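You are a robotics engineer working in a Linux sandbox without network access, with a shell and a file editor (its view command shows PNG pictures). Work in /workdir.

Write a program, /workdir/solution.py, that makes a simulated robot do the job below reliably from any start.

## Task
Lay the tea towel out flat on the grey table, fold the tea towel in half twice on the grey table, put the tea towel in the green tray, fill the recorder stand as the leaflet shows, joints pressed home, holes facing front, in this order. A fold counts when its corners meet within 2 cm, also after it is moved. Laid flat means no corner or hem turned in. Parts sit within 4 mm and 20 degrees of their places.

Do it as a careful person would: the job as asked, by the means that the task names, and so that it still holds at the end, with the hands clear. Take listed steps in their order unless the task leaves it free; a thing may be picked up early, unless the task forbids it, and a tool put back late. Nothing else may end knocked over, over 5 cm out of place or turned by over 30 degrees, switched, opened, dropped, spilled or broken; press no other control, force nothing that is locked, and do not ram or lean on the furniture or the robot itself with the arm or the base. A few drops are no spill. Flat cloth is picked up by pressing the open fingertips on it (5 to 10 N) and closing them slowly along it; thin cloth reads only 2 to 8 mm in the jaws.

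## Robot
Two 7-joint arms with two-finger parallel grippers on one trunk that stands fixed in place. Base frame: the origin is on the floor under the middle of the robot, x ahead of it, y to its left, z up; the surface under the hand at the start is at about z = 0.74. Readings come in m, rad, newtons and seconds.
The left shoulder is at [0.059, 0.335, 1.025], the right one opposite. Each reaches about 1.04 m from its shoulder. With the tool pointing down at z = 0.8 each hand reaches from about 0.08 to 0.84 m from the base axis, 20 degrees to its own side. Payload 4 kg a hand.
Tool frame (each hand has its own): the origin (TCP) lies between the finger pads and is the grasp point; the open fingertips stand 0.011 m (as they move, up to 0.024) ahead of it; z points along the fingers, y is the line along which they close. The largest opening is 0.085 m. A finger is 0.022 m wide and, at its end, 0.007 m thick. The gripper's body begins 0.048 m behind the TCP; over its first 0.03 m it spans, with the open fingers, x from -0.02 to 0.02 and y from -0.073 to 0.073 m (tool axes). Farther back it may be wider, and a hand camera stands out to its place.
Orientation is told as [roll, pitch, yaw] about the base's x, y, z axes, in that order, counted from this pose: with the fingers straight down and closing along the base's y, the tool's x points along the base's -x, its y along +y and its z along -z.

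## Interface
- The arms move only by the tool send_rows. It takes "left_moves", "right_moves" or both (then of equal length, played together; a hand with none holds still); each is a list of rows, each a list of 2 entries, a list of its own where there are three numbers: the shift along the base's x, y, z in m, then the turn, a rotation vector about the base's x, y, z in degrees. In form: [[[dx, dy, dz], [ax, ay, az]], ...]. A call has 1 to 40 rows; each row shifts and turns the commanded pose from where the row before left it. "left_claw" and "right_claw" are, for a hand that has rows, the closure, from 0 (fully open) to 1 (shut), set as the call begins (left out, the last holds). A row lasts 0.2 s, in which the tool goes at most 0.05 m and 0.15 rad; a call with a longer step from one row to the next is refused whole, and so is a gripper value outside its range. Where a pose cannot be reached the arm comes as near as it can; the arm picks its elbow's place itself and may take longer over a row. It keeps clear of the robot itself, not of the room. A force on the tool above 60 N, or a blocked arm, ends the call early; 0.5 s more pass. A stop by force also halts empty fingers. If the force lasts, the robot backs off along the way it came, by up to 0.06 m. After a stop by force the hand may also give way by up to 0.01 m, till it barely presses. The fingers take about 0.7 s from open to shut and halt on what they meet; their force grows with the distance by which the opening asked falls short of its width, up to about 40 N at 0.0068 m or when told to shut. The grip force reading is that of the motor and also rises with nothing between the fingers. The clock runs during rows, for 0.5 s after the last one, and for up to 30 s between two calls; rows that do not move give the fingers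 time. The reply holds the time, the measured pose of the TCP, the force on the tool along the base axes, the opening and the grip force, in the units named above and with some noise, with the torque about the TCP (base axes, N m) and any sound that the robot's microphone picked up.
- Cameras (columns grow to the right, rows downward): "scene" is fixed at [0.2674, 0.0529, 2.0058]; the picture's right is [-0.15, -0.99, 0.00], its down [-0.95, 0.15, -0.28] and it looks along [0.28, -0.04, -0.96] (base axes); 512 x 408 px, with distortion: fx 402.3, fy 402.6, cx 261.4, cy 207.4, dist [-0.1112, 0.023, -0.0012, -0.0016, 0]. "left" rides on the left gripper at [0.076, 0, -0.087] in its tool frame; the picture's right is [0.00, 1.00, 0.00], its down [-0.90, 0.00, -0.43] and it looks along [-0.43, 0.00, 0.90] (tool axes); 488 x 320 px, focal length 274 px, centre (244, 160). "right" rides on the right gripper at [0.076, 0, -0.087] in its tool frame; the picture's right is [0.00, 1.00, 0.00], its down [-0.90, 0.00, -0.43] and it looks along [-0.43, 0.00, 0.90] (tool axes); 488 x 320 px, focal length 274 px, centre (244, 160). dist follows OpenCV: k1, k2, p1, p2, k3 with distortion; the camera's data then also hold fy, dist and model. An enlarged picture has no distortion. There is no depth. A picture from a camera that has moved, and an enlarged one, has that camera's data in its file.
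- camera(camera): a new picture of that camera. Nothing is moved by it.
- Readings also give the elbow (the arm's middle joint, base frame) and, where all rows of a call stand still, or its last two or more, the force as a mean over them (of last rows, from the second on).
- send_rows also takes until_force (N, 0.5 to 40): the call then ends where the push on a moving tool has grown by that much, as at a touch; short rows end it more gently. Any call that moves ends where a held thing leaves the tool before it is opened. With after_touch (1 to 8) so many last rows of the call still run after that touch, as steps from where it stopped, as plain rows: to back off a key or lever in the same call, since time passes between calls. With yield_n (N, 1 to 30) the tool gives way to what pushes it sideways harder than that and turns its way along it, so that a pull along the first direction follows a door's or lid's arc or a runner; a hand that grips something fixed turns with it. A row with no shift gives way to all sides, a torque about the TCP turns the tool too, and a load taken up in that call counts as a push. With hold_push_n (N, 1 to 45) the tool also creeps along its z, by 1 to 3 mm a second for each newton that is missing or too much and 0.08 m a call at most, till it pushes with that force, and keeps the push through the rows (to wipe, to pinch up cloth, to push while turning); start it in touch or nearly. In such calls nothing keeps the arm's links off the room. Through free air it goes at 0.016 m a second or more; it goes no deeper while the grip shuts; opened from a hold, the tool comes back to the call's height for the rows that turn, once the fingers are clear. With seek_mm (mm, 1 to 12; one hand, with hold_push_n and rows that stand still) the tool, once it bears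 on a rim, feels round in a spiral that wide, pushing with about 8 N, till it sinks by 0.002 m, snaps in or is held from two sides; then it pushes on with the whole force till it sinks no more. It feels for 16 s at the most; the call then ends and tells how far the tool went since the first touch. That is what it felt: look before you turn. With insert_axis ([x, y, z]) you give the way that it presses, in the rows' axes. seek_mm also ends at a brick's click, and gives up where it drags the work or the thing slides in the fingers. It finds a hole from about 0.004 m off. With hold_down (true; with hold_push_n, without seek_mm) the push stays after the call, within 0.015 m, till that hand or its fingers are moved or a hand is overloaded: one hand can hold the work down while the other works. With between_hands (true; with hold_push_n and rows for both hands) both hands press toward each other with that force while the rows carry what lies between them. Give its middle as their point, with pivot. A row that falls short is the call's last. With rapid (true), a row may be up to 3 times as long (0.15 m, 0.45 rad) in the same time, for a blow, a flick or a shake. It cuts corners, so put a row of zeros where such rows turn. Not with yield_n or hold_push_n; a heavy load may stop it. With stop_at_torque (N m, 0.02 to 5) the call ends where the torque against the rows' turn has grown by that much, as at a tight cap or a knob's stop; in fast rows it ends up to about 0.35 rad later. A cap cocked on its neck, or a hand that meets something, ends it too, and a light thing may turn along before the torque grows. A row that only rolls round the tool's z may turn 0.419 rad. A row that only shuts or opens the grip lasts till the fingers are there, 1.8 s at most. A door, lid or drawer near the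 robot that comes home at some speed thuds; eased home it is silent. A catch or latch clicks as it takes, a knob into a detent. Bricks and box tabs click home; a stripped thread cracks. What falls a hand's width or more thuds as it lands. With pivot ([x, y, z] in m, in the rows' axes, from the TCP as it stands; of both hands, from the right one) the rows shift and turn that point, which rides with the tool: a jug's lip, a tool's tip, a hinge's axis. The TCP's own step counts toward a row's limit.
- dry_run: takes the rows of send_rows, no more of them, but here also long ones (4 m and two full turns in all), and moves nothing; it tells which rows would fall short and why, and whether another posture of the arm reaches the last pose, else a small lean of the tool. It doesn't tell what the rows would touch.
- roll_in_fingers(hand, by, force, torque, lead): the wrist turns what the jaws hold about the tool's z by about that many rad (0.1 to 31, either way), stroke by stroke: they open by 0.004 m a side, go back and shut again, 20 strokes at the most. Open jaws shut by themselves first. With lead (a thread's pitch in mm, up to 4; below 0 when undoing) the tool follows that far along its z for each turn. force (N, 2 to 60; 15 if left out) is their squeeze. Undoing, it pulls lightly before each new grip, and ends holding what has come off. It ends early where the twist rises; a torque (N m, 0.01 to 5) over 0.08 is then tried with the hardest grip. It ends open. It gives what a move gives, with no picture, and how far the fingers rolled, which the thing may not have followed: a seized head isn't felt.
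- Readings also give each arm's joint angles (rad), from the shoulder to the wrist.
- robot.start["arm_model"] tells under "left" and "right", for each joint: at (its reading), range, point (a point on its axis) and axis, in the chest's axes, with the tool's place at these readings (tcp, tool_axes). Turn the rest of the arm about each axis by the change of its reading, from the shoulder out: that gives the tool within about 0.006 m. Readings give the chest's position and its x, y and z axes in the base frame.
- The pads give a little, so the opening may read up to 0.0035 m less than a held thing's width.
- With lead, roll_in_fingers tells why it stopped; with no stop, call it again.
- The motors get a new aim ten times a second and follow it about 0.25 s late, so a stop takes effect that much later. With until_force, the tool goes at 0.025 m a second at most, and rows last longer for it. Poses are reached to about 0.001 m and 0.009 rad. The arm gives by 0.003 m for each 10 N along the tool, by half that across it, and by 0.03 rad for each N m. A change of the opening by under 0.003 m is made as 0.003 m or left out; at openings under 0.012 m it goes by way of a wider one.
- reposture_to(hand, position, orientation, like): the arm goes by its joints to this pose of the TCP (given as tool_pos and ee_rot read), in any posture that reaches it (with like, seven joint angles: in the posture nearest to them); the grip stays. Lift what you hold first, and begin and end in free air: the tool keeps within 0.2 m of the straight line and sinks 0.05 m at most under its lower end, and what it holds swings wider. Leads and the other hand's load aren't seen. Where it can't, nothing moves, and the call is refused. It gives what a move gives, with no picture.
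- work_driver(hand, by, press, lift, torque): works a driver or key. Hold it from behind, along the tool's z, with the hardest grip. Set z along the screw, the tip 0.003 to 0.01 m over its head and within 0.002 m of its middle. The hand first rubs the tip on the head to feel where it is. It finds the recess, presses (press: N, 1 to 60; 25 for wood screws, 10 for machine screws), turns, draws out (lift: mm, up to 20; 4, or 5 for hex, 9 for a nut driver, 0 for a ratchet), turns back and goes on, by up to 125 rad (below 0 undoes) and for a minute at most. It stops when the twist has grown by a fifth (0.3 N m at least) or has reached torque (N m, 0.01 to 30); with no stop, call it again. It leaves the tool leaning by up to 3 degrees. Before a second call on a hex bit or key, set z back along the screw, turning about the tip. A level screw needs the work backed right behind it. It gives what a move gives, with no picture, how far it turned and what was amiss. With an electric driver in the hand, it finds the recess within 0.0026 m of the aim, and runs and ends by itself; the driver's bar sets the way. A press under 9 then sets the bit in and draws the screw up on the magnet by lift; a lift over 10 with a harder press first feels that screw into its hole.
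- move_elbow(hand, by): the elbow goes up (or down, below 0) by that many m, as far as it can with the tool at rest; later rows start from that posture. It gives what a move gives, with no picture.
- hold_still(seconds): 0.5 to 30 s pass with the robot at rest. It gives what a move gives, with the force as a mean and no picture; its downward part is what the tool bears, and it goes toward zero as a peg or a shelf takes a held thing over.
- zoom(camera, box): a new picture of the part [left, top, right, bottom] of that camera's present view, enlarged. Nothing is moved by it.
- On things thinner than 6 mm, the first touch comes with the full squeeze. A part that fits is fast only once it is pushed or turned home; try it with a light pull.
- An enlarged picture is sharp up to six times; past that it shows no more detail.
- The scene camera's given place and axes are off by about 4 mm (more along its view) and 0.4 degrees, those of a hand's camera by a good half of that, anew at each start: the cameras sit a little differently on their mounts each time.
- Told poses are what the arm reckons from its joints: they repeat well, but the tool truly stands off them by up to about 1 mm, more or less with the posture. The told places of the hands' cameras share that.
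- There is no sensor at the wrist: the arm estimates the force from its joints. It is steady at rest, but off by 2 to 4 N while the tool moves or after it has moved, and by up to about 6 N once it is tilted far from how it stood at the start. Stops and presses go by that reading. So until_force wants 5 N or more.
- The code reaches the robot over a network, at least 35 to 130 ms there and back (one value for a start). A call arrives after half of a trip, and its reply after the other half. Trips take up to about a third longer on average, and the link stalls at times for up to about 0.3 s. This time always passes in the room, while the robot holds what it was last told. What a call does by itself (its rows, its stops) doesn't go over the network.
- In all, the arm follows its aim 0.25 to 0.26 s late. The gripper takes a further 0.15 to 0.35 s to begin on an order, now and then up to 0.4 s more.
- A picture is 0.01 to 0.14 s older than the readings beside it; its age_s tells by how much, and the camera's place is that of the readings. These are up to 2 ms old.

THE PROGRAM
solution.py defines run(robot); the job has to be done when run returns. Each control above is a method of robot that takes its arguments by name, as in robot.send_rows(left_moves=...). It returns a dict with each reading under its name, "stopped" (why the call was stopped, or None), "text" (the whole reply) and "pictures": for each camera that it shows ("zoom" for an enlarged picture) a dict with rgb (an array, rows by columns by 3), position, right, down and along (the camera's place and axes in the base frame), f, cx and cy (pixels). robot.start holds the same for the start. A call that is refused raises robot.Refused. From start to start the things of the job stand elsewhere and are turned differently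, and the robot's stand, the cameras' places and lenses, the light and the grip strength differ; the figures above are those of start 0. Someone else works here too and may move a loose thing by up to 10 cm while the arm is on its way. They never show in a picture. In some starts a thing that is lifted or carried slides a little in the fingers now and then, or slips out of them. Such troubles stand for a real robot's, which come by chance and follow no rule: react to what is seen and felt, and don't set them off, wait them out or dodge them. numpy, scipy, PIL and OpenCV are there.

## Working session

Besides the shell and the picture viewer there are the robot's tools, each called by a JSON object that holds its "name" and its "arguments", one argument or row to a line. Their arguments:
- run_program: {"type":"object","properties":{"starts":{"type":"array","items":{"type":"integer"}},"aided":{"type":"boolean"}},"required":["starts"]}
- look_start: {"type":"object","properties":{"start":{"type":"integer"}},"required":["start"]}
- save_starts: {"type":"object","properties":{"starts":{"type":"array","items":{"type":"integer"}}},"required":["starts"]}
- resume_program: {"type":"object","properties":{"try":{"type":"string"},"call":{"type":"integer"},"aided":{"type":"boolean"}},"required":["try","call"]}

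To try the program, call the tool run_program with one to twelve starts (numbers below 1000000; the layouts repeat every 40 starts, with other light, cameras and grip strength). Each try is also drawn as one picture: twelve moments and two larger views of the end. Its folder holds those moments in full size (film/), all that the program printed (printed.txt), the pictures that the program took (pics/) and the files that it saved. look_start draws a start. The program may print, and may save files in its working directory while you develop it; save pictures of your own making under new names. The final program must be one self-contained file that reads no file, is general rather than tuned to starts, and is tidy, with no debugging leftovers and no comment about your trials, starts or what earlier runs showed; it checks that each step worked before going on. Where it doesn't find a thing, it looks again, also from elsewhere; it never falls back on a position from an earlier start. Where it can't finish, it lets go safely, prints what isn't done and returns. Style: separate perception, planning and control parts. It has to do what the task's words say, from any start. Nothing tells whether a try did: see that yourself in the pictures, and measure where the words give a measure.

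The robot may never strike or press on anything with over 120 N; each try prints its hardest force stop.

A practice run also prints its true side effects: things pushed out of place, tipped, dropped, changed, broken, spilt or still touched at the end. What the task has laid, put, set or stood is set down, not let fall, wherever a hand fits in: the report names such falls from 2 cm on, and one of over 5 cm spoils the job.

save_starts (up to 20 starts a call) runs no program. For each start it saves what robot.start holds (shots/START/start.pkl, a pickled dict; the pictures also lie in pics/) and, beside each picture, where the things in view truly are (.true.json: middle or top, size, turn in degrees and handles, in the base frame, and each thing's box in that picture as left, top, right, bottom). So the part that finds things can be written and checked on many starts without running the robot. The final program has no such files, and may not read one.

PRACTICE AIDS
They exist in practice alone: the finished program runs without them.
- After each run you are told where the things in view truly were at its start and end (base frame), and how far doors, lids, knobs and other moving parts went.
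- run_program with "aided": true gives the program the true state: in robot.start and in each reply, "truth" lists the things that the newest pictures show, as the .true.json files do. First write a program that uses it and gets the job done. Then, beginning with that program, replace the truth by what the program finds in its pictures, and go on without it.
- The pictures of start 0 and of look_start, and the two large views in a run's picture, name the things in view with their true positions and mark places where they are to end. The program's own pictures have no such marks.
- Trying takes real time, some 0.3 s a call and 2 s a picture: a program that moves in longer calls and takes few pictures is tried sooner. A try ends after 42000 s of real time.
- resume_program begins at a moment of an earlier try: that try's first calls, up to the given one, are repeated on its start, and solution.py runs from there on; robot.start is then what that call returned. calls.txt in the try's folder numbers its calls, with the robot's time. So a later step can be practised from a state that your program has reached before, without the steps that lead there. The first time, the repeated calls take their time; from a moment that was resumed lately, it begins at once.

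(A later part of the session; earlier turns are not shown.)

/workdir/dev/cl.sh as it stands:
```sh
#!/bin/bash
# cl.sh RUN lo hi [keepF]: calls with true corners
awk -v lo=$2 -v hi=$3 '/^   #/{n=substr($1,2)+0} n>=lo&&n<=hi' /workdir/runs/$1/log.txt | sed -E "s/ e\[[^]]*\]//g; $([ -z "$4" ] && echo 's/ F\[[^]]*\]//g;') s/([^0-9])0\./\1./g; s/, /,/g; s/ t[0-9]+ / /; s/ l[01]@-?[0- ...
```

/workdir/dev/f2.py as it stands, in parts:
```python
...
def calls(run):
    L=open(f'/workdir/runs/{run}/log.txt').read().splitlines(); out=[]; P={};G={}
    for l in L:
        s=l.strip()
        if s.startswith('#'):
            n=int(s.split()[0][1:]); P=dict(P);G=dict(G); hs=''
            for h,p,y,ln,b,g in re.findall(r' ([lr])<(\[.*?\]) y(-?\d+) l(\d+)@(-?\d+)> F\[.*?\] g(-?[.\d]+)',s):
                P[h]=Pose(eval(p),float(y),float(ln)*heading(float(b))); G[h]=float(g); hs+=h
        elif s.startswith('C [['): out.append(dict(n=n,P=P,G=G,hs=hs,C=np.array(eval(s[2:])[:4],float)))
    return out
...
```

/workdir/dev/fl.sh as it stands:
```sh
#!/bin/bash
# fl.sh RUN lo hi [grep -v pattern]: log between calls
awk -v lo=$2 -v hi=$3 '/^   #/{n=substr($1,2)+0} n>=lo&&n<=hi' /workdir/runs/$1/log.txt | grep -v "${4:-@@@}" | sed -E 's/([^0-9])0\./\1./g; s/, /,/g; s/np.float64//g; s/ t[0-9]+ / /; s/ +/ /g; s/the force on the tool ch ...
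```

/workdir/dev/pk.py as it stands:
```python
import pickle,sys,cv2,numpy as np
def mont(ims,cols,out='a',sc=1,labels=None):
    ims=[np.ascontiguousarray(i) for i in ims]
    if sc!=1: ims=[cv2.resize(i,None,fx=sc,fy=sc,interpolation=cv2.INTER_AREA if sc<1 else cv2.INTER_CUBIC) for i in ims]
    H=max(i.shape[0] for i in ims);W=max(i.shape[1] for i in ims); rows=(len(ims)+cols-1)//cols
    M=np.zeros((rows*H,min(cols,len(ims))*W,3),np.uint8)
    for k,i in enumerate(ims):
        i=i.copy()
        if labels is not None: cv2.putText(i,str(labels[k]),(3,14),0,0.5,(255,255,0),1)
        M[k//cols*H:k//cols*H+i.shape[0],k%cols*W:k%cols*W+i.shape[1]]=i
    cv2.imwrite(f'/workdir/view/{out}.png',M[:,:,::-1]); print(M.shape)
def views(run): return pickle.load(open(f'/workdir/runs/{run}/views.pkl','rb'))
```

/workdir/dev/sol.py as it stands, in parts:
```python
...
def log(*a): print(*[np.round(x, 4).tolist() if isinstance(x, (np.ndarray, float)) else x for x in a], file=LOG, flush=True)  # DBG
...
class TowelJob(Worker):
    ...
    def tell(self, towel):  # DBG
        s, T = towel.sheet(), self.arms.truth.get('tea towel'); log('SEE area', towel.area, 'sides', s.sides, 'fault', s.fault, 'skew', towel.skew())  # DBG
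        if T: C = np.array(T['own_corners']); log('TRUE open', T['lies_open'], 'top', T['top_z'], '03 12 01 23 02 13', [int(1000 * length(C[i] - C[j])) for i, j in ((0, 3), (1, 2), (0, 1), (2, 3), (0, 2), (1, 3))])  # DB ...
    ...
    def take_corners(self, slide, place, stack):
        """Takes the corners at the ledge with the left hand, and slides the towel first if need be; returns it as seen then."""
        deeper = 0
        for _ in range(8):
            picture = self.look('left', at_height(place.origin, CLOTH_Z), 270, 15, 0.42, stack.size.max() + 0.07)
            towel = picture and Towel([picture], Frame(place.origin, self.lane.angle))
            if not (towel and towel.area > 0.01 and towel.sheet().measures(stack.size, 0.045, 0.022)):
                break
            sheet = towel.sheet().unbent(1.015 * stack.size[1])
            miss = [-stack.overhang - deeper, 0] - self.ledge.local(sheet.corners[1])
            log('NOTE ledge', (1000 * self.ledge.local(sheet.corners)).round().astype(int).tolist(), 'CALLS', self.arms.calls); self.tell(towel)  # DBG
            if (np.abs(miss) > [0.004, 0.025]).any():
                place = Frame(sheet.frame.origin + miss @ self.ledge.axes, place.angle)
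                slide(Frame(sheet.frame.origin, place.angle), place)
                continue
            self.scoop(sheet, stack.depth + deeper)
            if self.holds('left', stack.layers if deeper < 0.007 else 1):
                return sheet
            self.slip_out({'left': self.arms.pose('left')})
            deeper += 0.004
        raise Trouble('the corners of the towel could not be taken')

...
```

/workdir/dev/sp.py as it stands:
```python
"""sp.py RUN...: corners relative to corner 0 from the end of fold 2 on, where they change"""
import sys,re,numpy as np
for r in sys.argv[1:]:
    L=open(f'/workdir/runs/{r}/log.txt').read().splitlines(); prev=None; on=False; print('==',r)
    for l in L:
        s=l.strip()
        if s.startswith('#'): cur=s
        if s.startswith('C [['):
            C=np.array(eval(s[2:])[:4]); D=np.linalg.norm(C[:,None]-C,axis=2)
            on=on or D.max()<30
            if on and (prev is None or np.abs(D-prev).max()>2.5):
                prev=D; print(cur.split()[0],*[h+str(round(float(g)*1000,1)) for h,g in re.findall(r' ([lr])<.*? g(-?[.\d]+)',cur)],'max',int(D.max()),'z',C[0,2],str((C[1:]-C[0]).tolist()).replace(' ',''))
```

View /workdir/view/a.png

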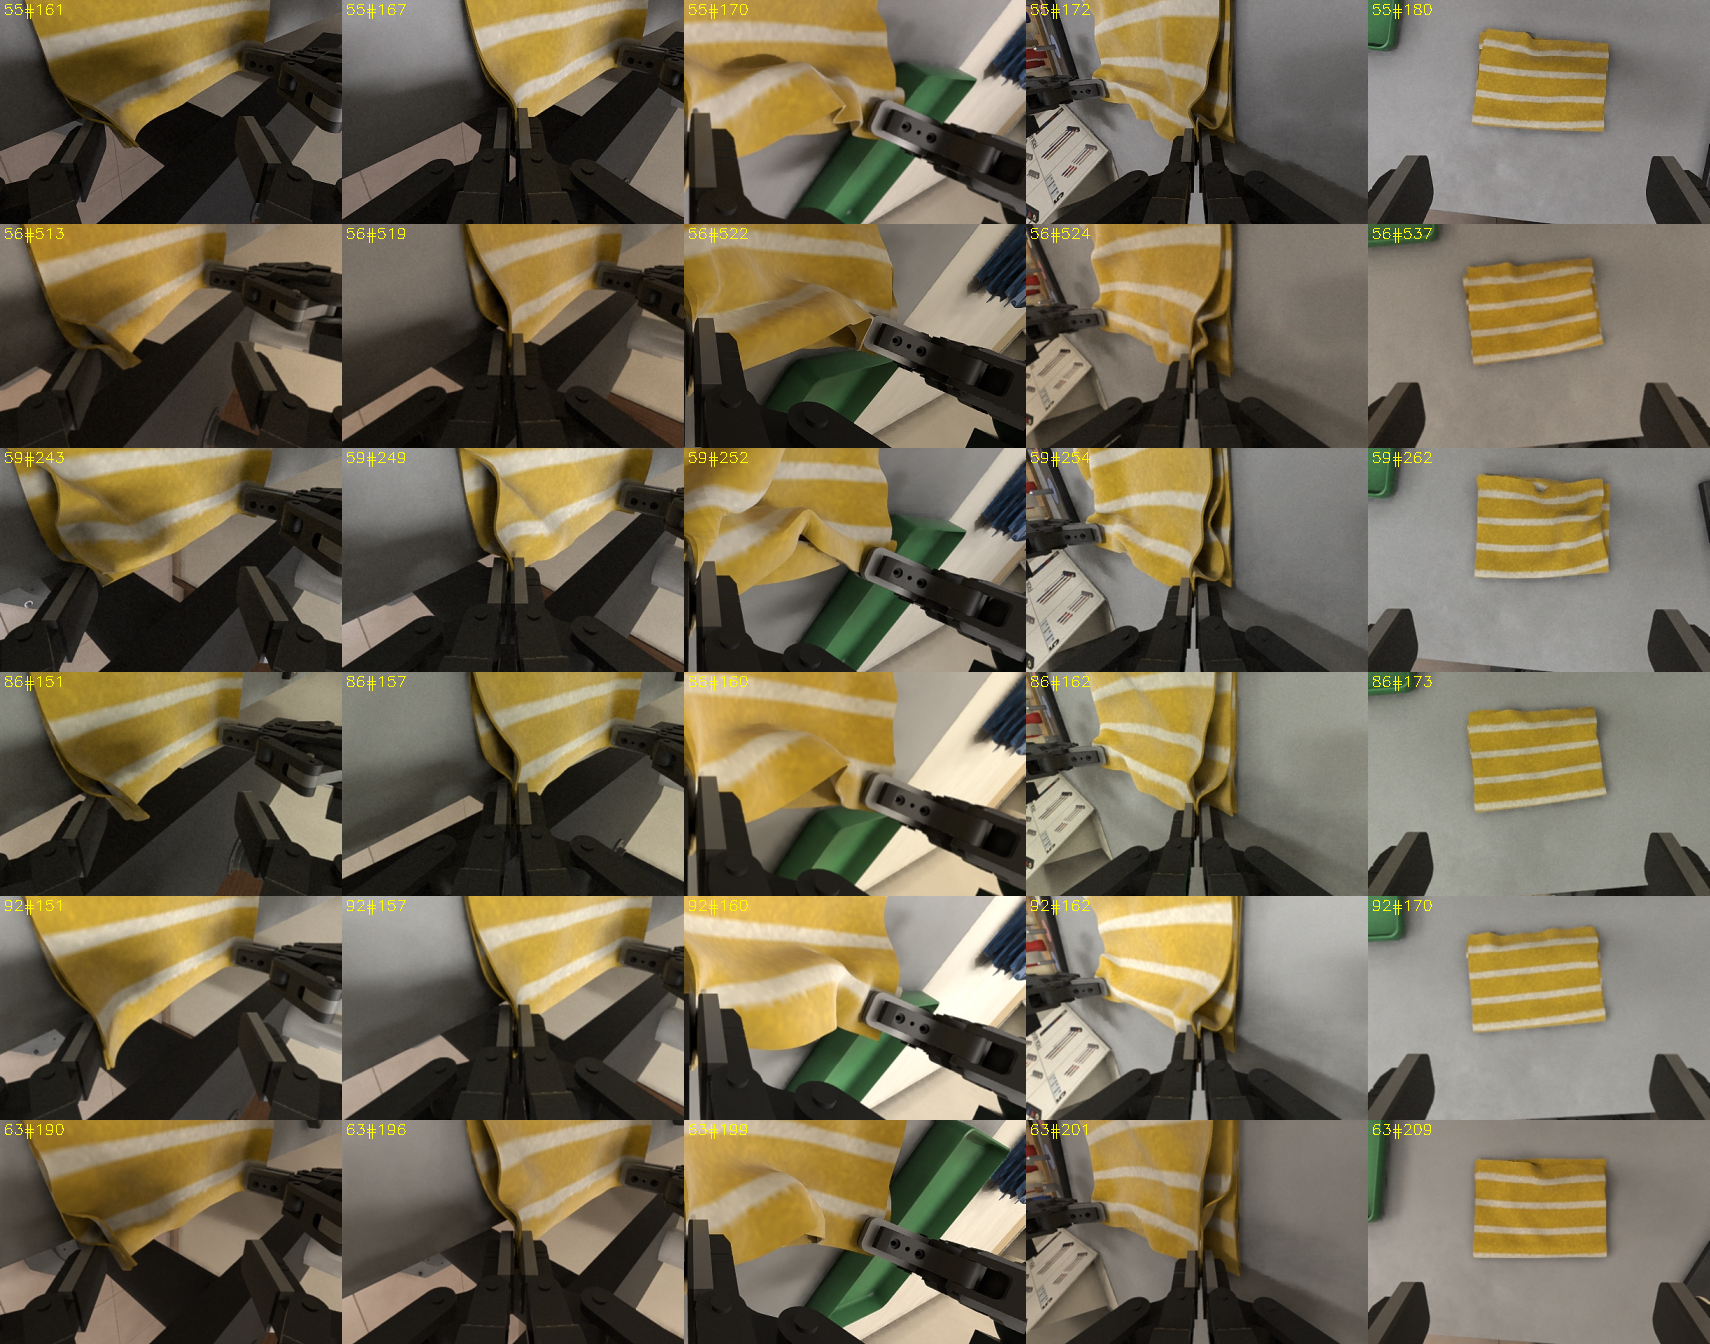

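```bash
cd /workdir && for s in 86 59 54 55 56 92; do echo $s $(grep -A1 "NOTE ledge" runs/097_start$s/log.txt | grep -v "^--" | tail -2 | sed 's/, /,/g; s/NOTE ledge//; s/SEE area//; s/0\././g'); done; python dev/sp.py 097_start54 097_start55 097_start56 097_start92 097_start89 097_start61; python - <<'E'
import sys; sys.path.insert(0,'dev')
from pk import *
from f2 import *
ims=[];labs=[]
for s in (54,55,56,92,89):
    run=f'097_start{s}'; L=[l for l in open(f'runs/{run}/log.txt') if l.startswith('NOTE ledge') and eval(l[11:l.index('CALLS')])[0][0]<200]
    V=views(run); k=int(L[-1].split()[-1]); i=next(i for i,v in enumerate(V) if v['call']==k)
    for j in (i,i+1,i+2,i+3,i+7): ims.append(V[j]['rgb']); labs.append(f"{s}#{V[j]['call']}")
mont([cv2.resize(i,(488,320),interpolation=cv2.INTER_AREA) for i in ims],5,sc=.66,labels=labs)
E
```

```text
86 [[164,-2],[-34,1],[-27,-147],[171,-140]] CALLS 193 .0279 sides [.1385,.1834,.1484,.2028] fault .0056 skew .0105
59 [[274,6],[-22,-1],[-18,-190],[279,-190]] CALLS 238 .0566 sides [.1959,.2982,.19,.2894] fault .0252 skew -.036
54 [[173,-1],[-25,-3],[-24,-145],[174,-142]] CALLS 224 .028 sides [.1413,.194,.1419,.1971] fault .003 skew .0017
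55 [[166,-11],[-32,0],[-26,-159],[171,-142]] CALLS 250 .0284 sides [.1308,.1952,.1589,.1947] fault .0092 skew .0001
56 [[168,-12],[-29,-1],[-33,-153],[165,-150]] CALLS 621 .0279 sides [.1379,.1848,.1524,.1975] fault .009 skew .0045
92 [[166,-3],[-32,1],[-29,-143],[168,-146]] CALLS 240 .0283 sides [.1433,.1919,.1433,.1988] fault .0081 skew -.0093
== 097_start54
#195 l2.5 r2.8 max 28 z 7 [[-3,-7,22],[4,-9,20],[-2,-3,-6]]
#198 l15.7 r16.0 max 32 z 7 [[-2,-9,22],[1,-13,25],[-2,-3,-6]]
#199 l15.7 r16.0 max 7 z 3 [[3,0,1],[4,-3,3],[-2,-3,-2]]
#208 l63.6 max 9 z -2 [[1,2,1],[2,2,4],[5,-3,-4]]
#228 l72.0 max 21 z 33 [[2,3,3],[2,2,6],[3,-9,-12]]
#252 l24.9 r24.9 max 24 z 32 [[-10,-3,-9],[-12,-5,-7],[12,-7,-11]]
#275 l0.0 max 23 z 5 [[-15,-8,0],[-16,-10,1],[7,-13,0]]
== 097_start55
#175 l15.8 r15.5 max 16 z 3 [[5,-3,8],[11,-10,4],[-1,-1,-2]]
#182 l66.2 max 25 z 3 [[9,-5,10],[12,-13,17],[-1,-1,-2]]
#183 l67.0 max 29 z 3 [[10,-6,12],[12,-14,21],[-1,-1,-2]]
#184 l64.1 max 28 z -2 [[4,10,16],[12,11,18],[2,-2,-5]]
#203 l66.2 max 31 z -4 [[0,16,8],[4,14,22],[2,-2,-5]]
#204 l66.2 max 29 z -1 [[8,27,-5],[3,12,-1],[2,-2,-4]]
#211 l72.0 max 45 z 0 [[24,16,31],[17,4,35],[1,-2,-4]]
#213 l54.0 max 45 z 0 [[21,17,31],[5,6,27],[1,-2,-5]]
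#216 l10.1 max 44 z 0 [[19,17,31],[4,7,24],[1,-2,-5]]
#217 l2.9 max 41 z -1 [[18,17,29],[4,10,20],[2,-2,-4]]
#220 l15.5 max 31 z -2 [[8,29,4],[0,14,4],[1,-1,-4]]
#221 l15.5 max 28 z -2 [[7,27,-1],[0,14,7],[1,-1,-4]]
#230 l72.0 max 47 z 0 [[29,13,32],[20,-2,37],[2,-1,-5]]
#232 l54.0 max 48 z 0 [[29,12,33],[13,0,36],[1,-1,-5]]
#233 l37.1 max 44 z 0 [[19,15,32],[5,6,27],[2,-2,-5]]
#234 l22.0 max 46 z -1 [[20,17,34],[5,6,29],[1,-1,-4]]
#236 l2.9 max 42 z -1 [[17,18,30],[4,11,22],[1,-1,-4]]
#238 l15.5 max 43 z 0 [[17,17,31],[3,8,25],[1,-1,-5]]
#239 l15.5 max 36 z -1 [[12,25,19],[1,14,11],[1,-1,-4]]
#240 l15.5 max 29 z -2 [[8,28,-1],[1,14,7],[1,-1,-4]]
#254 l72.4 max 52 z -1 [[30,-5,39],[22,-12,39],[2,-1,-5]]
#256 l54.4 max 49 z -3 [[26,12,36],[7,5,34],[2,-1,-5]]
#258 l22.3 max 51 z -3 [[28,14,36],[6,6,33],[2,-2,-5]]
#260 l2.9 max 47 z -3 [[26,16,32],[4,11,25],[2,-1,-5]]
#264 r35.6 max 50 z -4 [[27,19,33],[5,13,26],[2,-2,-5]]
#270 l2.9 r2.2 max 271 z 5 [[63,-25,260],[57,-46,261],[10,-211,95]]
#271 l2.9 r2.2 max 271 z 5 [[63,-26,260],[57,-46,261],[1,-205,97]]
#275 l2.9 r2.2 max 158 z 5 [[-125,-6,43],[-147,-10,35],[-54,-134,0]]
#276 l24.8 r24.8 max 162 z 5 [[-141,8,23],[-158,-4,1],[-56,-129,0]]
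#277 l24.8 r24.8 max 166 z 5 [[-155,5,0],[-163,-6,0],[-56,-129,0]]
#299 l29.9 max 166 z 5 [[-157,2,0],[-166,-12,0],[-55,-129,0]]
#301 l8.3 max 168 z 5 [[-157,2,0],[-168,-16,0],[-55,-129,0]]
#303 l2.5 max 174 z 5 [[-158,2,0],[-173,-21,8],[-56,-129,0]]
#304 l2.5 max 358 z 32 [[-73,13,36],[-31,-149,325],[-4,-80,232]]
#308 l2.5 max 423 z -12 [[8,-81,16],[376,-191,34],[268,-118,13]]
#310 l9.4 max 431 z -8 [[10,-82,12],[384,-195,18],[270,-118,9]]
#311 l21.2 max 433 z -8 [[10,-82,12],[385,-199,14],[270,-118,9]]
#324 l66.2 max 432 z -7 [[10,-83,12],[382,-203,8],[267,-116,8]]
#325 l65.9 max 335 z -100 [[-26,-63,2],[198,-251,101],[121,-131,101]]
#326 l65.2 max 340 z -103 [[-31,-65,-3],[192,-261,104],[115,-142,104]]
#335 r0.0 max 369 z -91 [[-29,-75,9],[242,-264,92],[155,-103,92]]
#336 r0.0 max 363 z -93 [[-30,-77,7],[236,-260,94],[152,-104,94]]
#346 l40.0 r39.6 max 353 z -93 [[-31,-75,8],[234,-248,93],[153,-103,94]]
#347 l30.2 r29.9 max 342 z -92 [[-31,-75,9],[230,-236,93],[151,-103,93]]
#348 l20.9 r20.5 max 333 z -93 [[-30,-75,9],[226,-226,94],[149,-103,94]]
#349 l6.8 r10.8 max 320 z -92 [[-30,-75,8],[220,-214,92],[150,-102,93]]
#350 l3.2 r2.2 max 315 z -92 [[-31,-75,8],[218,-208,93],[149,-102,93]]
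#351 l3.2 r2.2 max 315 z -96 [[-30,-74,10],[214,-195,126],[163,-64,102]]
#352 l3.2 r2.2 max 313 z 118 [[87,-26,-12],[54,-156,266],[87,-38,243]]
#353 l3.2 r2.2 max 318 z 117 [[94,-48,-9],[48,-167,267],[82,-50,245]]
#356 l3.2 r2.2 max 348 z 1 [[96,34,0],[280,-208,0],[251,-101,0]]
#358 l9.4 r10.1 max 357 z 1 [[96,33,0],[285,-216,0],[252,-102,0]]
#359 l21.2 r21.2 max 368 z 1 [[96,32,0],[292,-224,0],[250,-101,0]]
#360 l31.7 r31.3 max 374 z 1 [[95,30,0],[296,-229,0],[250,-98,0]]
#361 l41.8 r41.0 max 378 z 1 [[94,31,0],[301,-229,0],[249,-90,0]]
#362 l51.8 r52.6 max 384 z 1 [[94,28,0],[307,-232,0],[250,-85,0]]
#363 l51.5 r52.6 max 379 z 1 [[94,29,0],[287,-248,0],[250,-85,0]]
#374 r0.0 max 344 z 29 [[42,76,-28],[326,-108,-28],[235,38,-28]]
#375 r0.0 max 357 z 3 [[60,85,-2],[344,-99,-2],[253,48,-2]]
#382 l66.2 max 359 z 2 [[63,81,-1],[343,-106,-1],[251,39,-1]]
#384 l65.9 max 326 z 1 [[59,82,0],[305,-117,0],[243,41,0]]
#394 r0.0 max 369 z 22 [[32,79,-21],[369,16,-20],[224,104,-21]]
#395 r0.0 max 382 z 1 [[44,92,0],[381,28,1],[237,117,0]]
#406 l67.7 max 342 z 1 [[29,96,0],[342,18,0],[223,137,0]]
#414 r0.0 max 347 z 1 [[29,96,0],[347,21,0],[222,136,0]]
#416 r0.0 max 375 z 1 [[90,43,0],[301,-225,-1],[262,-61,0]]
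#417 r0.0 max 375 z 1 [[90,43,0],[292,-236,0],[262,-61,0]]
#426 l52.6 r51.8 max 375 z 1 [[90,43,0],[291,-238,0],[263,-65,0]]
#427 l40.3 r39.6 max 369 z 1 [[90,41,0],[290,-229,0],[261,-68,0]]
#428 l31.0 r29.9 max 362 z 1 [[90,41,0],[289,-219,0],[261,-69,0]]
#429 l18.0 r20.5 max 356 z 1 [[91,41,0],[289,-209,0],[253,-70,0]]
#430 l8.3 r10.1 max 348 z 1 [[91,41,0],[287,-198,0],[245,-70,0]]
#431 l4.0 r2.5 max 340 z 1 [[91,41,0],[284,-187,-1],[240,-71,0]]
#432 l4.0 r2.5 max 323 z 1 [[92,40,0],[271,-175,28],[238,-47,20]]
#433 l4.0 r2.5 max 283 z 130 [[97,10,13],[38,-131,248],[65,-11,231]]
#434 l4.0 r2.5 max 279 z 130 [[92,17,13],[37,-124,248],[64,-4,231]]
#437 l4.0 r2.5 max 323 z 2 [[107,20,-1],[253,-202,-1],[235,-111,-1]]
#439 l10.1 r10.4 max 320 z 2 [[108,19,-1],[251,-199,-2],[234,-111,-1]]
#442 l41.8 r42.5 max 314 z 2 [[105,18,-1],[243,-199,-2],[228,-112,-1]]
#443 l52.9 r52.6 max 310 z 2 [[103,15,-1],[235,-203,-2],[223,-114,-1]]
#444 l52.6 r52.6 max 312 z 2 [[103,16,-1],[229,-213,-1],[223,-112,-1]]
#453 l67.0 max 314 z 2 [[106,12,-1],[226,-218,-1],[220,-117,-1]]
#454 l65.5 max 330 z 1 [[107,15,0],[258,-206,0],[224,-102,0]]
#461 l0.0 max 331 z 2 [[115,19,-1],[261,-204,-1],[227,-100,-1]]
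#463 l0.0 max 374 z 1 [[116,27,-1],[238,-289,0],[222,-122,0]]
#475 l66.2 max 370 z 2 [[117,26,-1],[235,-286,-1],[223,-120,-1]]
#476 l66.2 max 380 z 1 [[117,26,0],[269,-269,0],[228,-111,0]]
#485 l0.0 max 359 z -32 [[102,30,33],[208,-291,33],[202,-123,33]]
#486 l0.0 max 360 z -32 [[105,32,33],[211,-290,33],[205,-122,33]]
#497 l40.7 r40.7 max 357 z -26 [[105,30,27],[217,-281,39],[208,-121,26]]
#498 l31.7 r31.3 max 354 z -26 [[105,31,27],[225,-271,40],[208,-120,26]]
#499 l19.4 r18.7 max 349 z -26 [[105,32,27],[236,-255,41],[209,-118,26]]
#500 l12.2 r10.1 max 346 z -25 [[105,33,26],[249,-237,40],[206,-112,25]]
#501 l8.6 r2.5 max 343 z -26 [[105,31,27],[248,-234,40],[199,-116,26]]
#502 l5.8 r2.5 max 347 z -29 [[103,30,30],[255,-231,50],[192,-95,49]]
#503 l4.7 r2.5 max 255 z 169 [[64,17,-1],[47,-153,189],[47,-42,202]]
#504 l4.7 r2.5 max 255 z 167 [[69,21,7],[20,-150,190],[22,-41,204]]
#507 l4.7 r2.5 max 270 z 1 [[96,32,0],[193,-189,0],[206,-110,0]]
#509 l10.1 r10.4 max 265 z 1 [[96,32,0],[191,-185,0],[205,-110,0]]
#511 l31.7 r31.0 max 266 z 1 [[96,32,0],[194,-183,0],[202,-110,0]]
#512 l41.8 r42.1 max 264 z 1 [[94,31,0],[191,-183,0],[198,-111,0]]
#513 l51.8 r52.6 max 260 z 1 [[93,29,0],[185,-184,0],[194,-111,0]]
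#514 l51.5 r51.8 max 258 z 1 [[93,29,0],[182,-183,3],[195,-111,0]]
#530 l2.9 max 236 z 35 [[108,11,-34],[180,-151,-31],[193,-80,-34]]
== 097_start56
#527 l15.6 r15.6 max 20 z 2 [[0,-8,2],[13,-4,10],[-3,1,-1]]
#539 l66.4 max 19 z 2 [[10,-15,-1],[14,-3,2],[-3,0,-1]]
#541 l66.4 max 19 z -2 [[14,12,-6],[2,13,3],[3,-3,-8]]
#561 l72.0 max 35 z -1 [[23,8,17],[3,12,25],[3,-2,-8]]
#563 l54.0 max 36 z 1 [[21,9,13],[0,12,21],[4,-2,-13]]
#566 l10.0 max 37 z -4 [[20,8,20],[-1,10,27],[3,-3,-8]]
#567 l2.3 max 30 z 0 [[21,6,14],[0,10,19],[2,-3,-8]]
#569 l15.6 max 33 z 1 [[21,6,13],[0,11,20],[3,-3,-10]]
#570 l15.6 max 22 z -4 [[17,15,-3],[0,15,1],[3,-2,-7]]
#593 l72.0 max 42 z -1 [[28,5,17],[4,11,32],[3,-3,-8]]
#595 l54.0 max 40 z -4 [[27,4,19],[0,12,28],[4,-3,-9]]
#596 l36.8 max 43 z -7 [[25,5,23],[-1,10,33],[4,-3,-8]]
#599 l2.9 max 38 z -5 [[23,4,20],[-2,10,27],[3,-3,-9]]
#601 l16.0 max 40 z -6 [[21,5,22],[-2,11,30],[3,-3,-8]]
#602 l16.0 max 31 z -9 [[16,15,11],[-4,14,16],[4,-4,-8]]
#603 l16.0 max 25 z -11 [[18,14,3],[0,15,2],[3,-4,-6]]
#625 l72.4 max 43 z 15 [[15,12,3],[-7,18,10],[-1,3,-30]]
#629 l22.4 max 47 z 14 [[17,12,5],[-4,17,12],[5,3,-32]]
#631 l3.2 max 45 z 12 [[17,11,7],[-3,16,13],[3,1,-29]]
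#637 r13.3 max 48 z 12 [[17,11,7],[-3,16,13],[7,1,-32]]
#639 r5.6 max 51 z 12 [[17,11,7],[-3,15,13],[9,-3,-34]]
#641 l3.2 r4.8 max 120 z 261 [[1,20,0],[-1,10,16],[-10,-18,-101]]
#642 l3.2 r4.8 max 123 z 260 [[1,21,1],[0,11,17],[-9,-21,-102]]
#646 l3.2 r4.8 max 102 z 28 [[16,8,10],[-4,9,17],[75,-43,-23]]
#647 l25.2 r24.8 max 108 z 5 [[16,15,10],[-6,11,10],[86,-45,0]]
#657 l2.9 max 110 z 6 [[16,13,0],[-6,12,7],[77,-60,0]]
== 097_start92
#165 l15.5 r16.0 max 18 z 3 [[2,1,11],[11,0,10],[-3,-1,-2]]
#172 l65.9 max 22 z 2 [[19,1,-1],[18,1,3],[-3,-1,-1]]
#174 l66.8 max 23 z -4 [[2,20,-1],[-2,17,7],[1,-3,-2]]
#194 l72.5 max 49 z -2 [[19,9,34],[14,8,43],[2,-2,-4]]
#196 l54.4 max 38 z -2 [[11,12,28],[1,11,32],[2,-3,-4]]
#197 l37.2 max 39 z -2 [[14,12,29],[1,12,32],[2,-3,-4]]
#202 l16.4 max 36 z -2 [[9,13,27],[-1,11,30],[2,-3,-4]]
#203 l16.4 max 23 z -5 [[3,21,2],[-3,18,4],[1,-2,-3]]
#220 l72.0 max 43 z 20 [[1,19,13],[-6,17,16],[-10,0,-24]]
#226 l3.6 max 40 z 13 [[1,18,18],[-6,15,18],[-5,2,-19]]
#228 l15.5 max 43 z 14 [[2,18,17],[-4,14,21],[-4,1,-20]]
#229 l15.5 max 34 z -1 [[0,19,21],[-6,16,20],[-2,-2,-6]]
#230 l15.5 max 25 z -2 [[0,23,-1],[-6,18,2],[-1,-2,-7]]
#244 l72.0 max 49 z -3 [[6,15,32],[0,11,38],[1,-2,-10]]
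#246 l54.0 max 45 z -4 [[5,15,34],[-2,11,36],[0,-2,-8]]
#248 l22.5 max 48 z -4 [[4,15,35],[-2,10,38],[0,-2,-9]]
#250 l2.3 max 43 z -4 [[5,10,35],[-1,8,35],[-1,-3,-6]]
#256 r14.1 max 46 z -6 [[5,10,37],[-1,9,37],[2,-2,-8]]
#258 r11.5 max 44 z -5 [[6,12,36],[1,10,36],[0,-3,-5]]
#260 l2.3 r11.5 max 227 z 108 [[-16,151,170],[-15,148,170],[58,0,18]]
#264 l2.3 r11.5 max 227 z 107 [[-11,149,171],[-10,146,171],[63,-4,20]]
#267 l2.3 r11.5 max 213 z 5 [[-92,159,48],[-97,157,47],[47,-1,43]]
#268 l24.4 r25.6 max 228 z 5 [[-100,174,28],[-107,165,23],[46,-1,43]]
#269 l24.4 r25.6 max 241 z 5 [[-105,183,0],[-109,173,1],[46,-1,43]]
#278 l2.7 max 244 z 5 [[-110,181,0],[-114,172,1],[46,-2,42]]
#290 l39.9 max 241 z 5 [[-111,178,0],[-114,170,4],[42,-4,43]]
#292 l19.1 max 240 z 5 [[-109,175,0],[-111,168,6],[41,-8,42]]
#294 l2.7 max 238 z 5 [[-102,175,0],[-103,171,6],[37,-14,41]]
#295 l2.7 max 227 z 5 [[-110,135,0],[-114,147,19],[40,-19,38]]
#296 l2.7 max 150 z 36 [[36,-15,45],[-18,-86,122],[41,7,19]]
#299 l2.7 max 157 z 243 [[31,-18,48],[7,-96,125],[33,15,20]]
#303 l2.7 max 139 z 1 [[71,-38,4],[95,-91,3],[5,16,0]]
#306 l21.2 max 136 z 1 [[68,-37,6],[90,-91,3],[6,17,0]]
#309 l52.1 max 136 z 1 [[65,-37,7],[89,-90,3],[5,18,0]]
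#310 l51.7 max 145 z 2 [[71,-40,3],[101,-92,-1],[7,19,-1]]
#316 l66.4 max 146 z 1 [[75,-42,0],[107,-92,0],[9,17,0]]
#318 l65.9 max 138 z 3 [[68,-42,4],[93,-94,-2],[9,16,-2]]
#319 l65.1 max 145 z 1 [[70,-46,5],[103,-95,1],[8,15,0]]
#328 r0.0 max 168 z 1 [[75,-48,0],[132,-102,0],[11,15,0]]
#329 r0.0 max 164 z 1 [[74,-48,0],[126,-103,0],[11,15,0]]
#339 l52.5 r52.5 max 159 z 1 [[71,-44,4],[126,-98,0],[20,20,0]]
#341 l41.2 r39.9 max 149 z 1 [[70,-42,7],[121,-87,0],[20,21,0]]
#342 l31.3 r30.4 max 139 z 1 [[68,-43,6],[116,-78,0],[21,21,0]]
#343 l19.5 r20.4 max 130 z 1 [[65,-41,2],[111,-68,0],[20,21,0]]
#344 l11.1 r10.5 max 121 z 1 [[63,-37,0],[107,-57,0],[19,22,0]]
#345 l4.0 r2.3 max 112 z 1 [[58,-27,0],[104,-43,0],[19,25,0]]
#346 l4.0 r2.3 max 110 z 1 [[73,-27,5],[94,-51,29],[14,14,0]]
#347 l4.0 r2.3 max 141 z 283 [[27,-8,22],[16,-67,102],[17,-11,-28]]
#348 l4.0 r2.3 max 152 z 287 [[24,-5,20],[15,-57,98],[35,8,-38]]
#351 l4.0 r2.3 max 144 z 1 [[29,-17,6],[118,-84,0],[18,0,1]]
#353 l10.1 r10.5 max 150 z 1 [[28,-16,7],[124,-85,0],[20,0,1]]
#354 l21.2 r20.4 max 159 z 1 [[31,-16,6],[134,-87,0],[23,2,1]]
#355 l31.3 r31.3 max 169 z 1 [[32,-14,5],[145,-88,0],[24,4,1]]
#356 l41.6 r41.2 max 182 z 1 [[34,-13,5],[157,-93,0],[27,7,1]]
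#357 l52.7 r52.5 max 189 z 1 [[34,-11,4],[162,-98,0],[27,11,1]]
#358 l52.5 r52.5 max 179 z 1 [[36,-10,2],[141,-111,1],[28,12,1]]
#366 l66.8 max 182 z 1 [[38,-15,1],[136,-121,2],[30,10,1]]
#368 l65.5 max 179 z 1 [[39,-14,2],[135,-118,3],[32,8,1]]
#369 l64.9 max 179 z 1 [[42,-14,0],[137,-116,2],[34,9,1]]
#378 r0.0 max 202 z 1 [[44,-18,1],[162,-121,0],[34,15,1]]
#379 r0.0 max 198 z 1 [[44,-17,2],[152,-127,1],[35,15,1]]
#389 l52.7 r52.1 max 196 z 1 [[43,-21,3],[148,-130,2],[35,11,1]]
#391 l40.7 r39.9 max 187 z 1 [[42,-25,3],[144,-120,0],[35,10,1]]
#392 l31.3 r30.0 max 176 z 1 [[42,-25,3],[139,-109,0],[35,10,1]]
#393 l19.1 r20.4 max 166 z 1 [[40,-26,2],[133,-100,0],[35,9,1]]
#394 l9.7 r12.0 max 157 z 1 [[39,-27,2],[129,-91,0],[35,8,1]]
#395 l4.4 r2.7 max 153 z 1 [[39,-29,2],[129,-84,0],[34,6,1]]
#396 l4.0 r2.3 max 142 z 1 [[35,-27,1],[113,-81,31],[35,3,1]]
#397 l4.0 r2.3 max 129 z 304 [[-6,-37,5],[12,-86,81],[5,-2,-17]]
#401 l4.0 r2.3 max 127 z 5 [[-6,-58,0],[79,-100,-4],[3,-13,-4]]
#404 l20.8 r20.8 max 122 z 6 [[-7,-58,-1],[72,-99,-6],[2,-13,-5]]
#407 l52.5 r52.1 max 124 z 6 [[-6,-61,-1],[73,-101,-5],[2,-13,-5]]
#408 l52.1 r52.1 max 129 z 3 [[-5,-61,2],[68,-110,-2],[2,-13,-2]]
#416 l66.4 max 129 z 3 [[0,-53,-1],[64,-113,-2],[3,-12,-2]]
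#418 l66.4 max 150 z 2 [[28,-44,1],[121,-90,-1],[9,-8,-1]]
#430 r0.0 max 150 z 1 [[27,-47,2],[121,-89,0],[12,-6,-1]]
#431 r0.0 max 148 z 1 [[53,-18,1],[147,19,0],[14,3,-1]]
#440 l52.5 r52.5 max 145 z 2 [[51,-25,1],[145,12,-1],[15,-2,-1]]
#443 l31.3 r31.9 max 144 z 2 [[49,-32,1],[144,6,-1],[17,-3,-1]]
#444 l18.9 r20.4 max 139 z 2 [[44,-40,1],[139,-3,-1],[16,-3,-1]]
#445 l9.7 r12.0 max 136 z 2 [[40,-43,1],[136,-9,-1],[16,-3,-2]]
#446 l3.2 r3.2 max 133 z 1 [[36,-46,2],[132,-21,0],[16,-4,-1]]
#447 l3.2 r3.2 max 147 z 48 [[62,-66,-42],[138,-25,-47],[9,-20,-46]]
#448 l3.2 r3.2 max 214 z 369 [[82,-90,-73],[69,-99,-91],[-53,70,-118]]
#449 l3.2 r3.2 max 209 z 369 [[82,-92,-72],[64,-100,-90],[-52,62,-117]]
#452 l3.2 r3.2 max 231 z 1 [[127,-57,8],[138,-28,0],[103,173,0]]
#454 l10.1 r10.1 max 235 z 1 [[128,-57,8],[139,-28,0],[107,177,0]]
#455 l21.2 r20.8 max 237 z 1 [[134,-53,8],[143,-23,0],[112,183,0]]
#456 l31.3 r31.3 max 238 z 1 [[139,-48,8],[148,-19,0],[117,189,0]]
#457 l41.6 r41.6 max 239 z 1 [[140,-46,8],[149,-17,0],[119,192,0]]
#458 l52.1 r52.5 max 239 z 1 [[141,-45,8],[150,-15,0],[121,194,0]]
#468 l0.0 r0.0 max 242 z 1 [[142,-49,5],[151,-21,0],[123,193,0]]
#470 l0.0 r0.0 max 296 z 1 [[161,-40,4],[166,-11,-1],[160,250,-1]]
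#471 l0.0 r0.0 max 294 z 1 [[157,-40,8],[163,-13,0],[159,248,0]]
#481 l2.7 max 270 z 1 [[155,-42,8],[161,-16,0],[162,217,0]]
== 097_start89
#195 l16.1 r16.1 max 4 z 2 [[0,4,1],[-1,2,3],[-1,1,-1]]
#205 l65.1 max 7 z -1 [[-4,-1,0],[-4,-2,4],[-1,-2,-3]]
#224 l66.8 max 11 z -3 [[-4,0,-1],[-5,-1,4],[1,-1,-6]]
#231 l72.4 max 17 z 31 [[-8,0,6],[-13,-2,9],[-2,-6,-4]]
#235 l22.4 max 14 z 31 [[-8,2,4],[-13,0,4],[-1,-3,-4]]
#247 l3.8 r2.8 max 11 z 268 [[-2,-4,7],[-2,-9,7],[-1,-5,-3]]
#252 l3.8 r2.8 max 15 z 46 [[-10,1,3],[-15,0,2],[-3,-2,-5]]
#253 l24.8 r24.8 max 32 z 30 [[-11,0,-2],[-23,-10,-20],[-2,-2,-5]]
#254 l24.8 r24.8 max 32 z 7 [[-9,-2,-1],[-25,-20,-1],[-3,-4,-2]]
#282 l2.8 max 26 z 6 [[-7,2,0],[-25,-7,2],[-4,-3,-1]]
== 097_start61
#479 l15.6 r15.6 max 7 z 3 [[2,-3,1],[3,-2,4],[-2,-1,-2]]
#488 l66.7 max 21 z -4 [[2,1,3],[-1,1,9],[8,-6,-9]]
#489 l65.5 max 19 z -7 [[2,2,2],[-1,1,5],[10,-6,-9]]
#508 l72.5 max 20 z 34 [[2,4,3],[-3,4,7],[-1,1,-13]]
#511 l37.1 max 17 z 30 [[3,5,4],[-3,3,7],[2,0,-9]]
#513 l10.5 max 13 z 28 [[3,4,4],[-2,2,7],[3,-3,-5]]
#531 l25.4 r25.0 max 15 z 6 [[6,3,0],[0,-1,5],[-5,-8,-1]]
#550 l0.0 max 14 z 6 [[5,2,0],[1,-1,3],[-6,-8,-1]]
(1055, 1610, 3)
```

View /workdir/view/a.png

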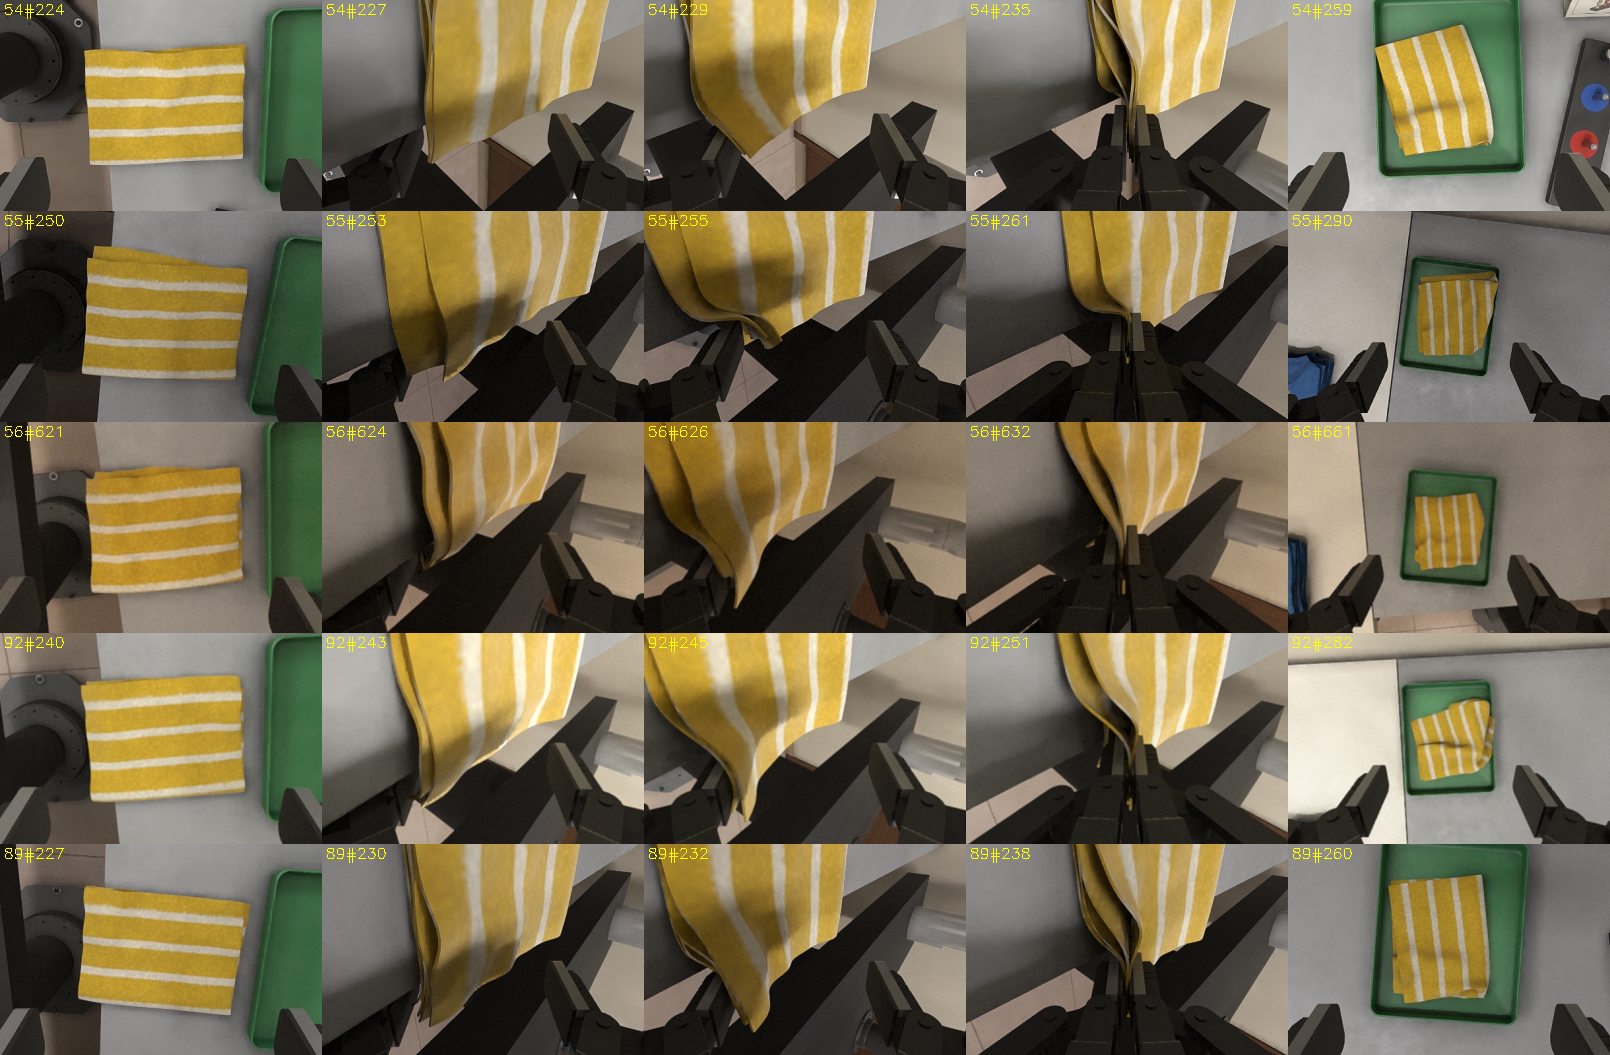

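```bash
cd /workdir && dev/cl.sh 097_start92 146 173 | cut -c1-190 | awk 'NR==1||NR==3||NR>8' | grep -v "#16[6-9]"; dev/cl.sh 097_start55 168 183 | cut -c1-190| grep -v "#17[6-9]"; W=200 dev/fl.sh 097_start56 1 470 "      C" | grep -c elbow;  W=200 dev/fl.sh 097_start56 1 470 "      C" | grep -B2 -A1 elbow | head -12
```

```text
 #147 l<[.3008,.2788,.8279] y183 l47@-87> g.072  C [[591,297,3],[300,271,-4],[297,271,-9],[588,296,1],.763]
 #150 l<[.3147,.2434,.7867] y183 l50@-87> g.072  C [[591,297,3],[303,264,26],[301,265,24],[588,296,1],.766]
 #158 l<[.5668,.289,.8097] y343 l45@-85> g.0023 r<[.5737,.1065,.8114] y27 l37@95> g.0027  C [[591,297,3],[576,283,68],[584,280,69],[588,296,1],.812]
 #161 l<[.5771,.2929,.7753] y361 l45@-86> g.0023 r<[.586,.1055,.7778] y8 l40@95> g.0027  C [[591,297,3],[587,289,31],[596,288,31],[588,296,1],.771]
 #164 l<[.5786,.2881,.7803] y361 l45@-85> g.0155 r<[.5856,.1085,.7812] y9 l40@95> g.016  C [[591,297,3],[588,289,32],[598,288,32],[588,296,1],.773]
 #165 l<[.5774,.3141,.7883] y361 l45@-85> g.0155 r<[.586,.0833,.7881] y9 l40@94> g.016  C [[591,297,3],[593,298,14],[602,297,13],[588,296,1],.762]
 #171 l<[.5411,.1978,.8412] y134> g.0659  C [[591,297,3],[593,298,14],[602,297,13],[588,296,1],.762]
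 #172 l<[.54,.1969,.7627] y134> g.0659  C [[591,297,2],[610,298,1],[609,298,5],[588,296,1],.756]
 #173 l<[.5408,.1965,.761] y134> g.0664 6.7  C [[591,297,2],[611,298,1],[609,298,5],[589,296,1],.756]
 #168 l<[.5775,.2605,.8096] y332 l45@-97> g.0029 r<[.5566,.0801,.8122] y16 l37@84> g.0029  C [[602,266,2],[580,256,67],[587,249,66],[601,265,1],.807]
 #171 l<[.6,.2612,.7757] y350 l45@-96> g.0029 r<[.5694,.0759,.7775] y-2 l40@84> g.0029  C [[603,265,2],[603,257,32],[611,252,30],[602,265,1],.772]
 #174 l<[.5981,.2567,.7794] y350 l45@-96> g.0158 r<[.5691,.0801,.7805] y-2 l40@84> g.0155  C [[603,265,2],[602,256,32],[610,250,32],[602,264,1],.772]
 #175 l<[.6025,.2811,.7889] y350 l45@-96> g.0158 r<[.5658,.0556,.7893] y-2 l40@84> g.0155  C [[603,265,3],[608,262,11],[614,255,7],[602,264,1],.763]
 #181 l<[.5373,.1718,.8417] y135> g.0662  C [[603,265,3],[608,262,11],[614,255,7],[602,264,1],.763]
 #182 l<[.5376,.1712,.7618] y135> g.0662  C [[603,265,3],[612,260,13],[615,252,20],[602,264,1],.771]
 #183 l<[.5382,.1709,.7603] y135> g.067 6.0  C [[603,265,3],[613,259,15],[615,251,24],[602,264,1],.772]
279
 #9 l<[.4558,.0606,1.0236] y-0 l0@180> F[.8,-.3,-1.7] g.0852 e[.21,.24,1.41] r<[.4107,-.3552,1.0922] y360 l0@-45> F[-1.2,-.2,.0] g.0852 e[.2,-.58,1.33] 
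 elbow right 1.189 .7927 .443 dev .0117 .7
 elbow right 1.19 .3963 .8875 dev .0443 .8
 elbow right 1.19 .0 2.1726 dev .1633 .7
 #13 l<[.456,.06,1.0613] y-0 l0@180> F[-.9,.8,-.9] g.0852 e[.21,.25,1.41] r<[.4105,-.3553,1.096] y360 l0@-64> F[.3,-1.4,.1] g.0852 e[.2,-.58,1.33] 
 elbow right 1.187 .7913 .4425 dev .0117 .7
 elbow right 1.187 .3957 .8889 dev .0444 .8
 elbow right 1.187 .0 2.2012 dev .1648 .7
 #17 l<[.4552,.0604,1.1] y-0 l0@0> F[.5,.2,-2.6] g.0852 e[.2,.25,1.41] r<[.4108,-.3553,1.1002] y360 l0@-45> F[.9,-1.5,-.5] g.0852 e[.2,-.58,1.34] 
 elbow right 1.192 .7947 .4467 dev .0117 .8
 elbow right 1.194 .3973 .8949 dev .0445 .8
 elbow right 1.194 .0 2.2026 dev .1656 .7
```

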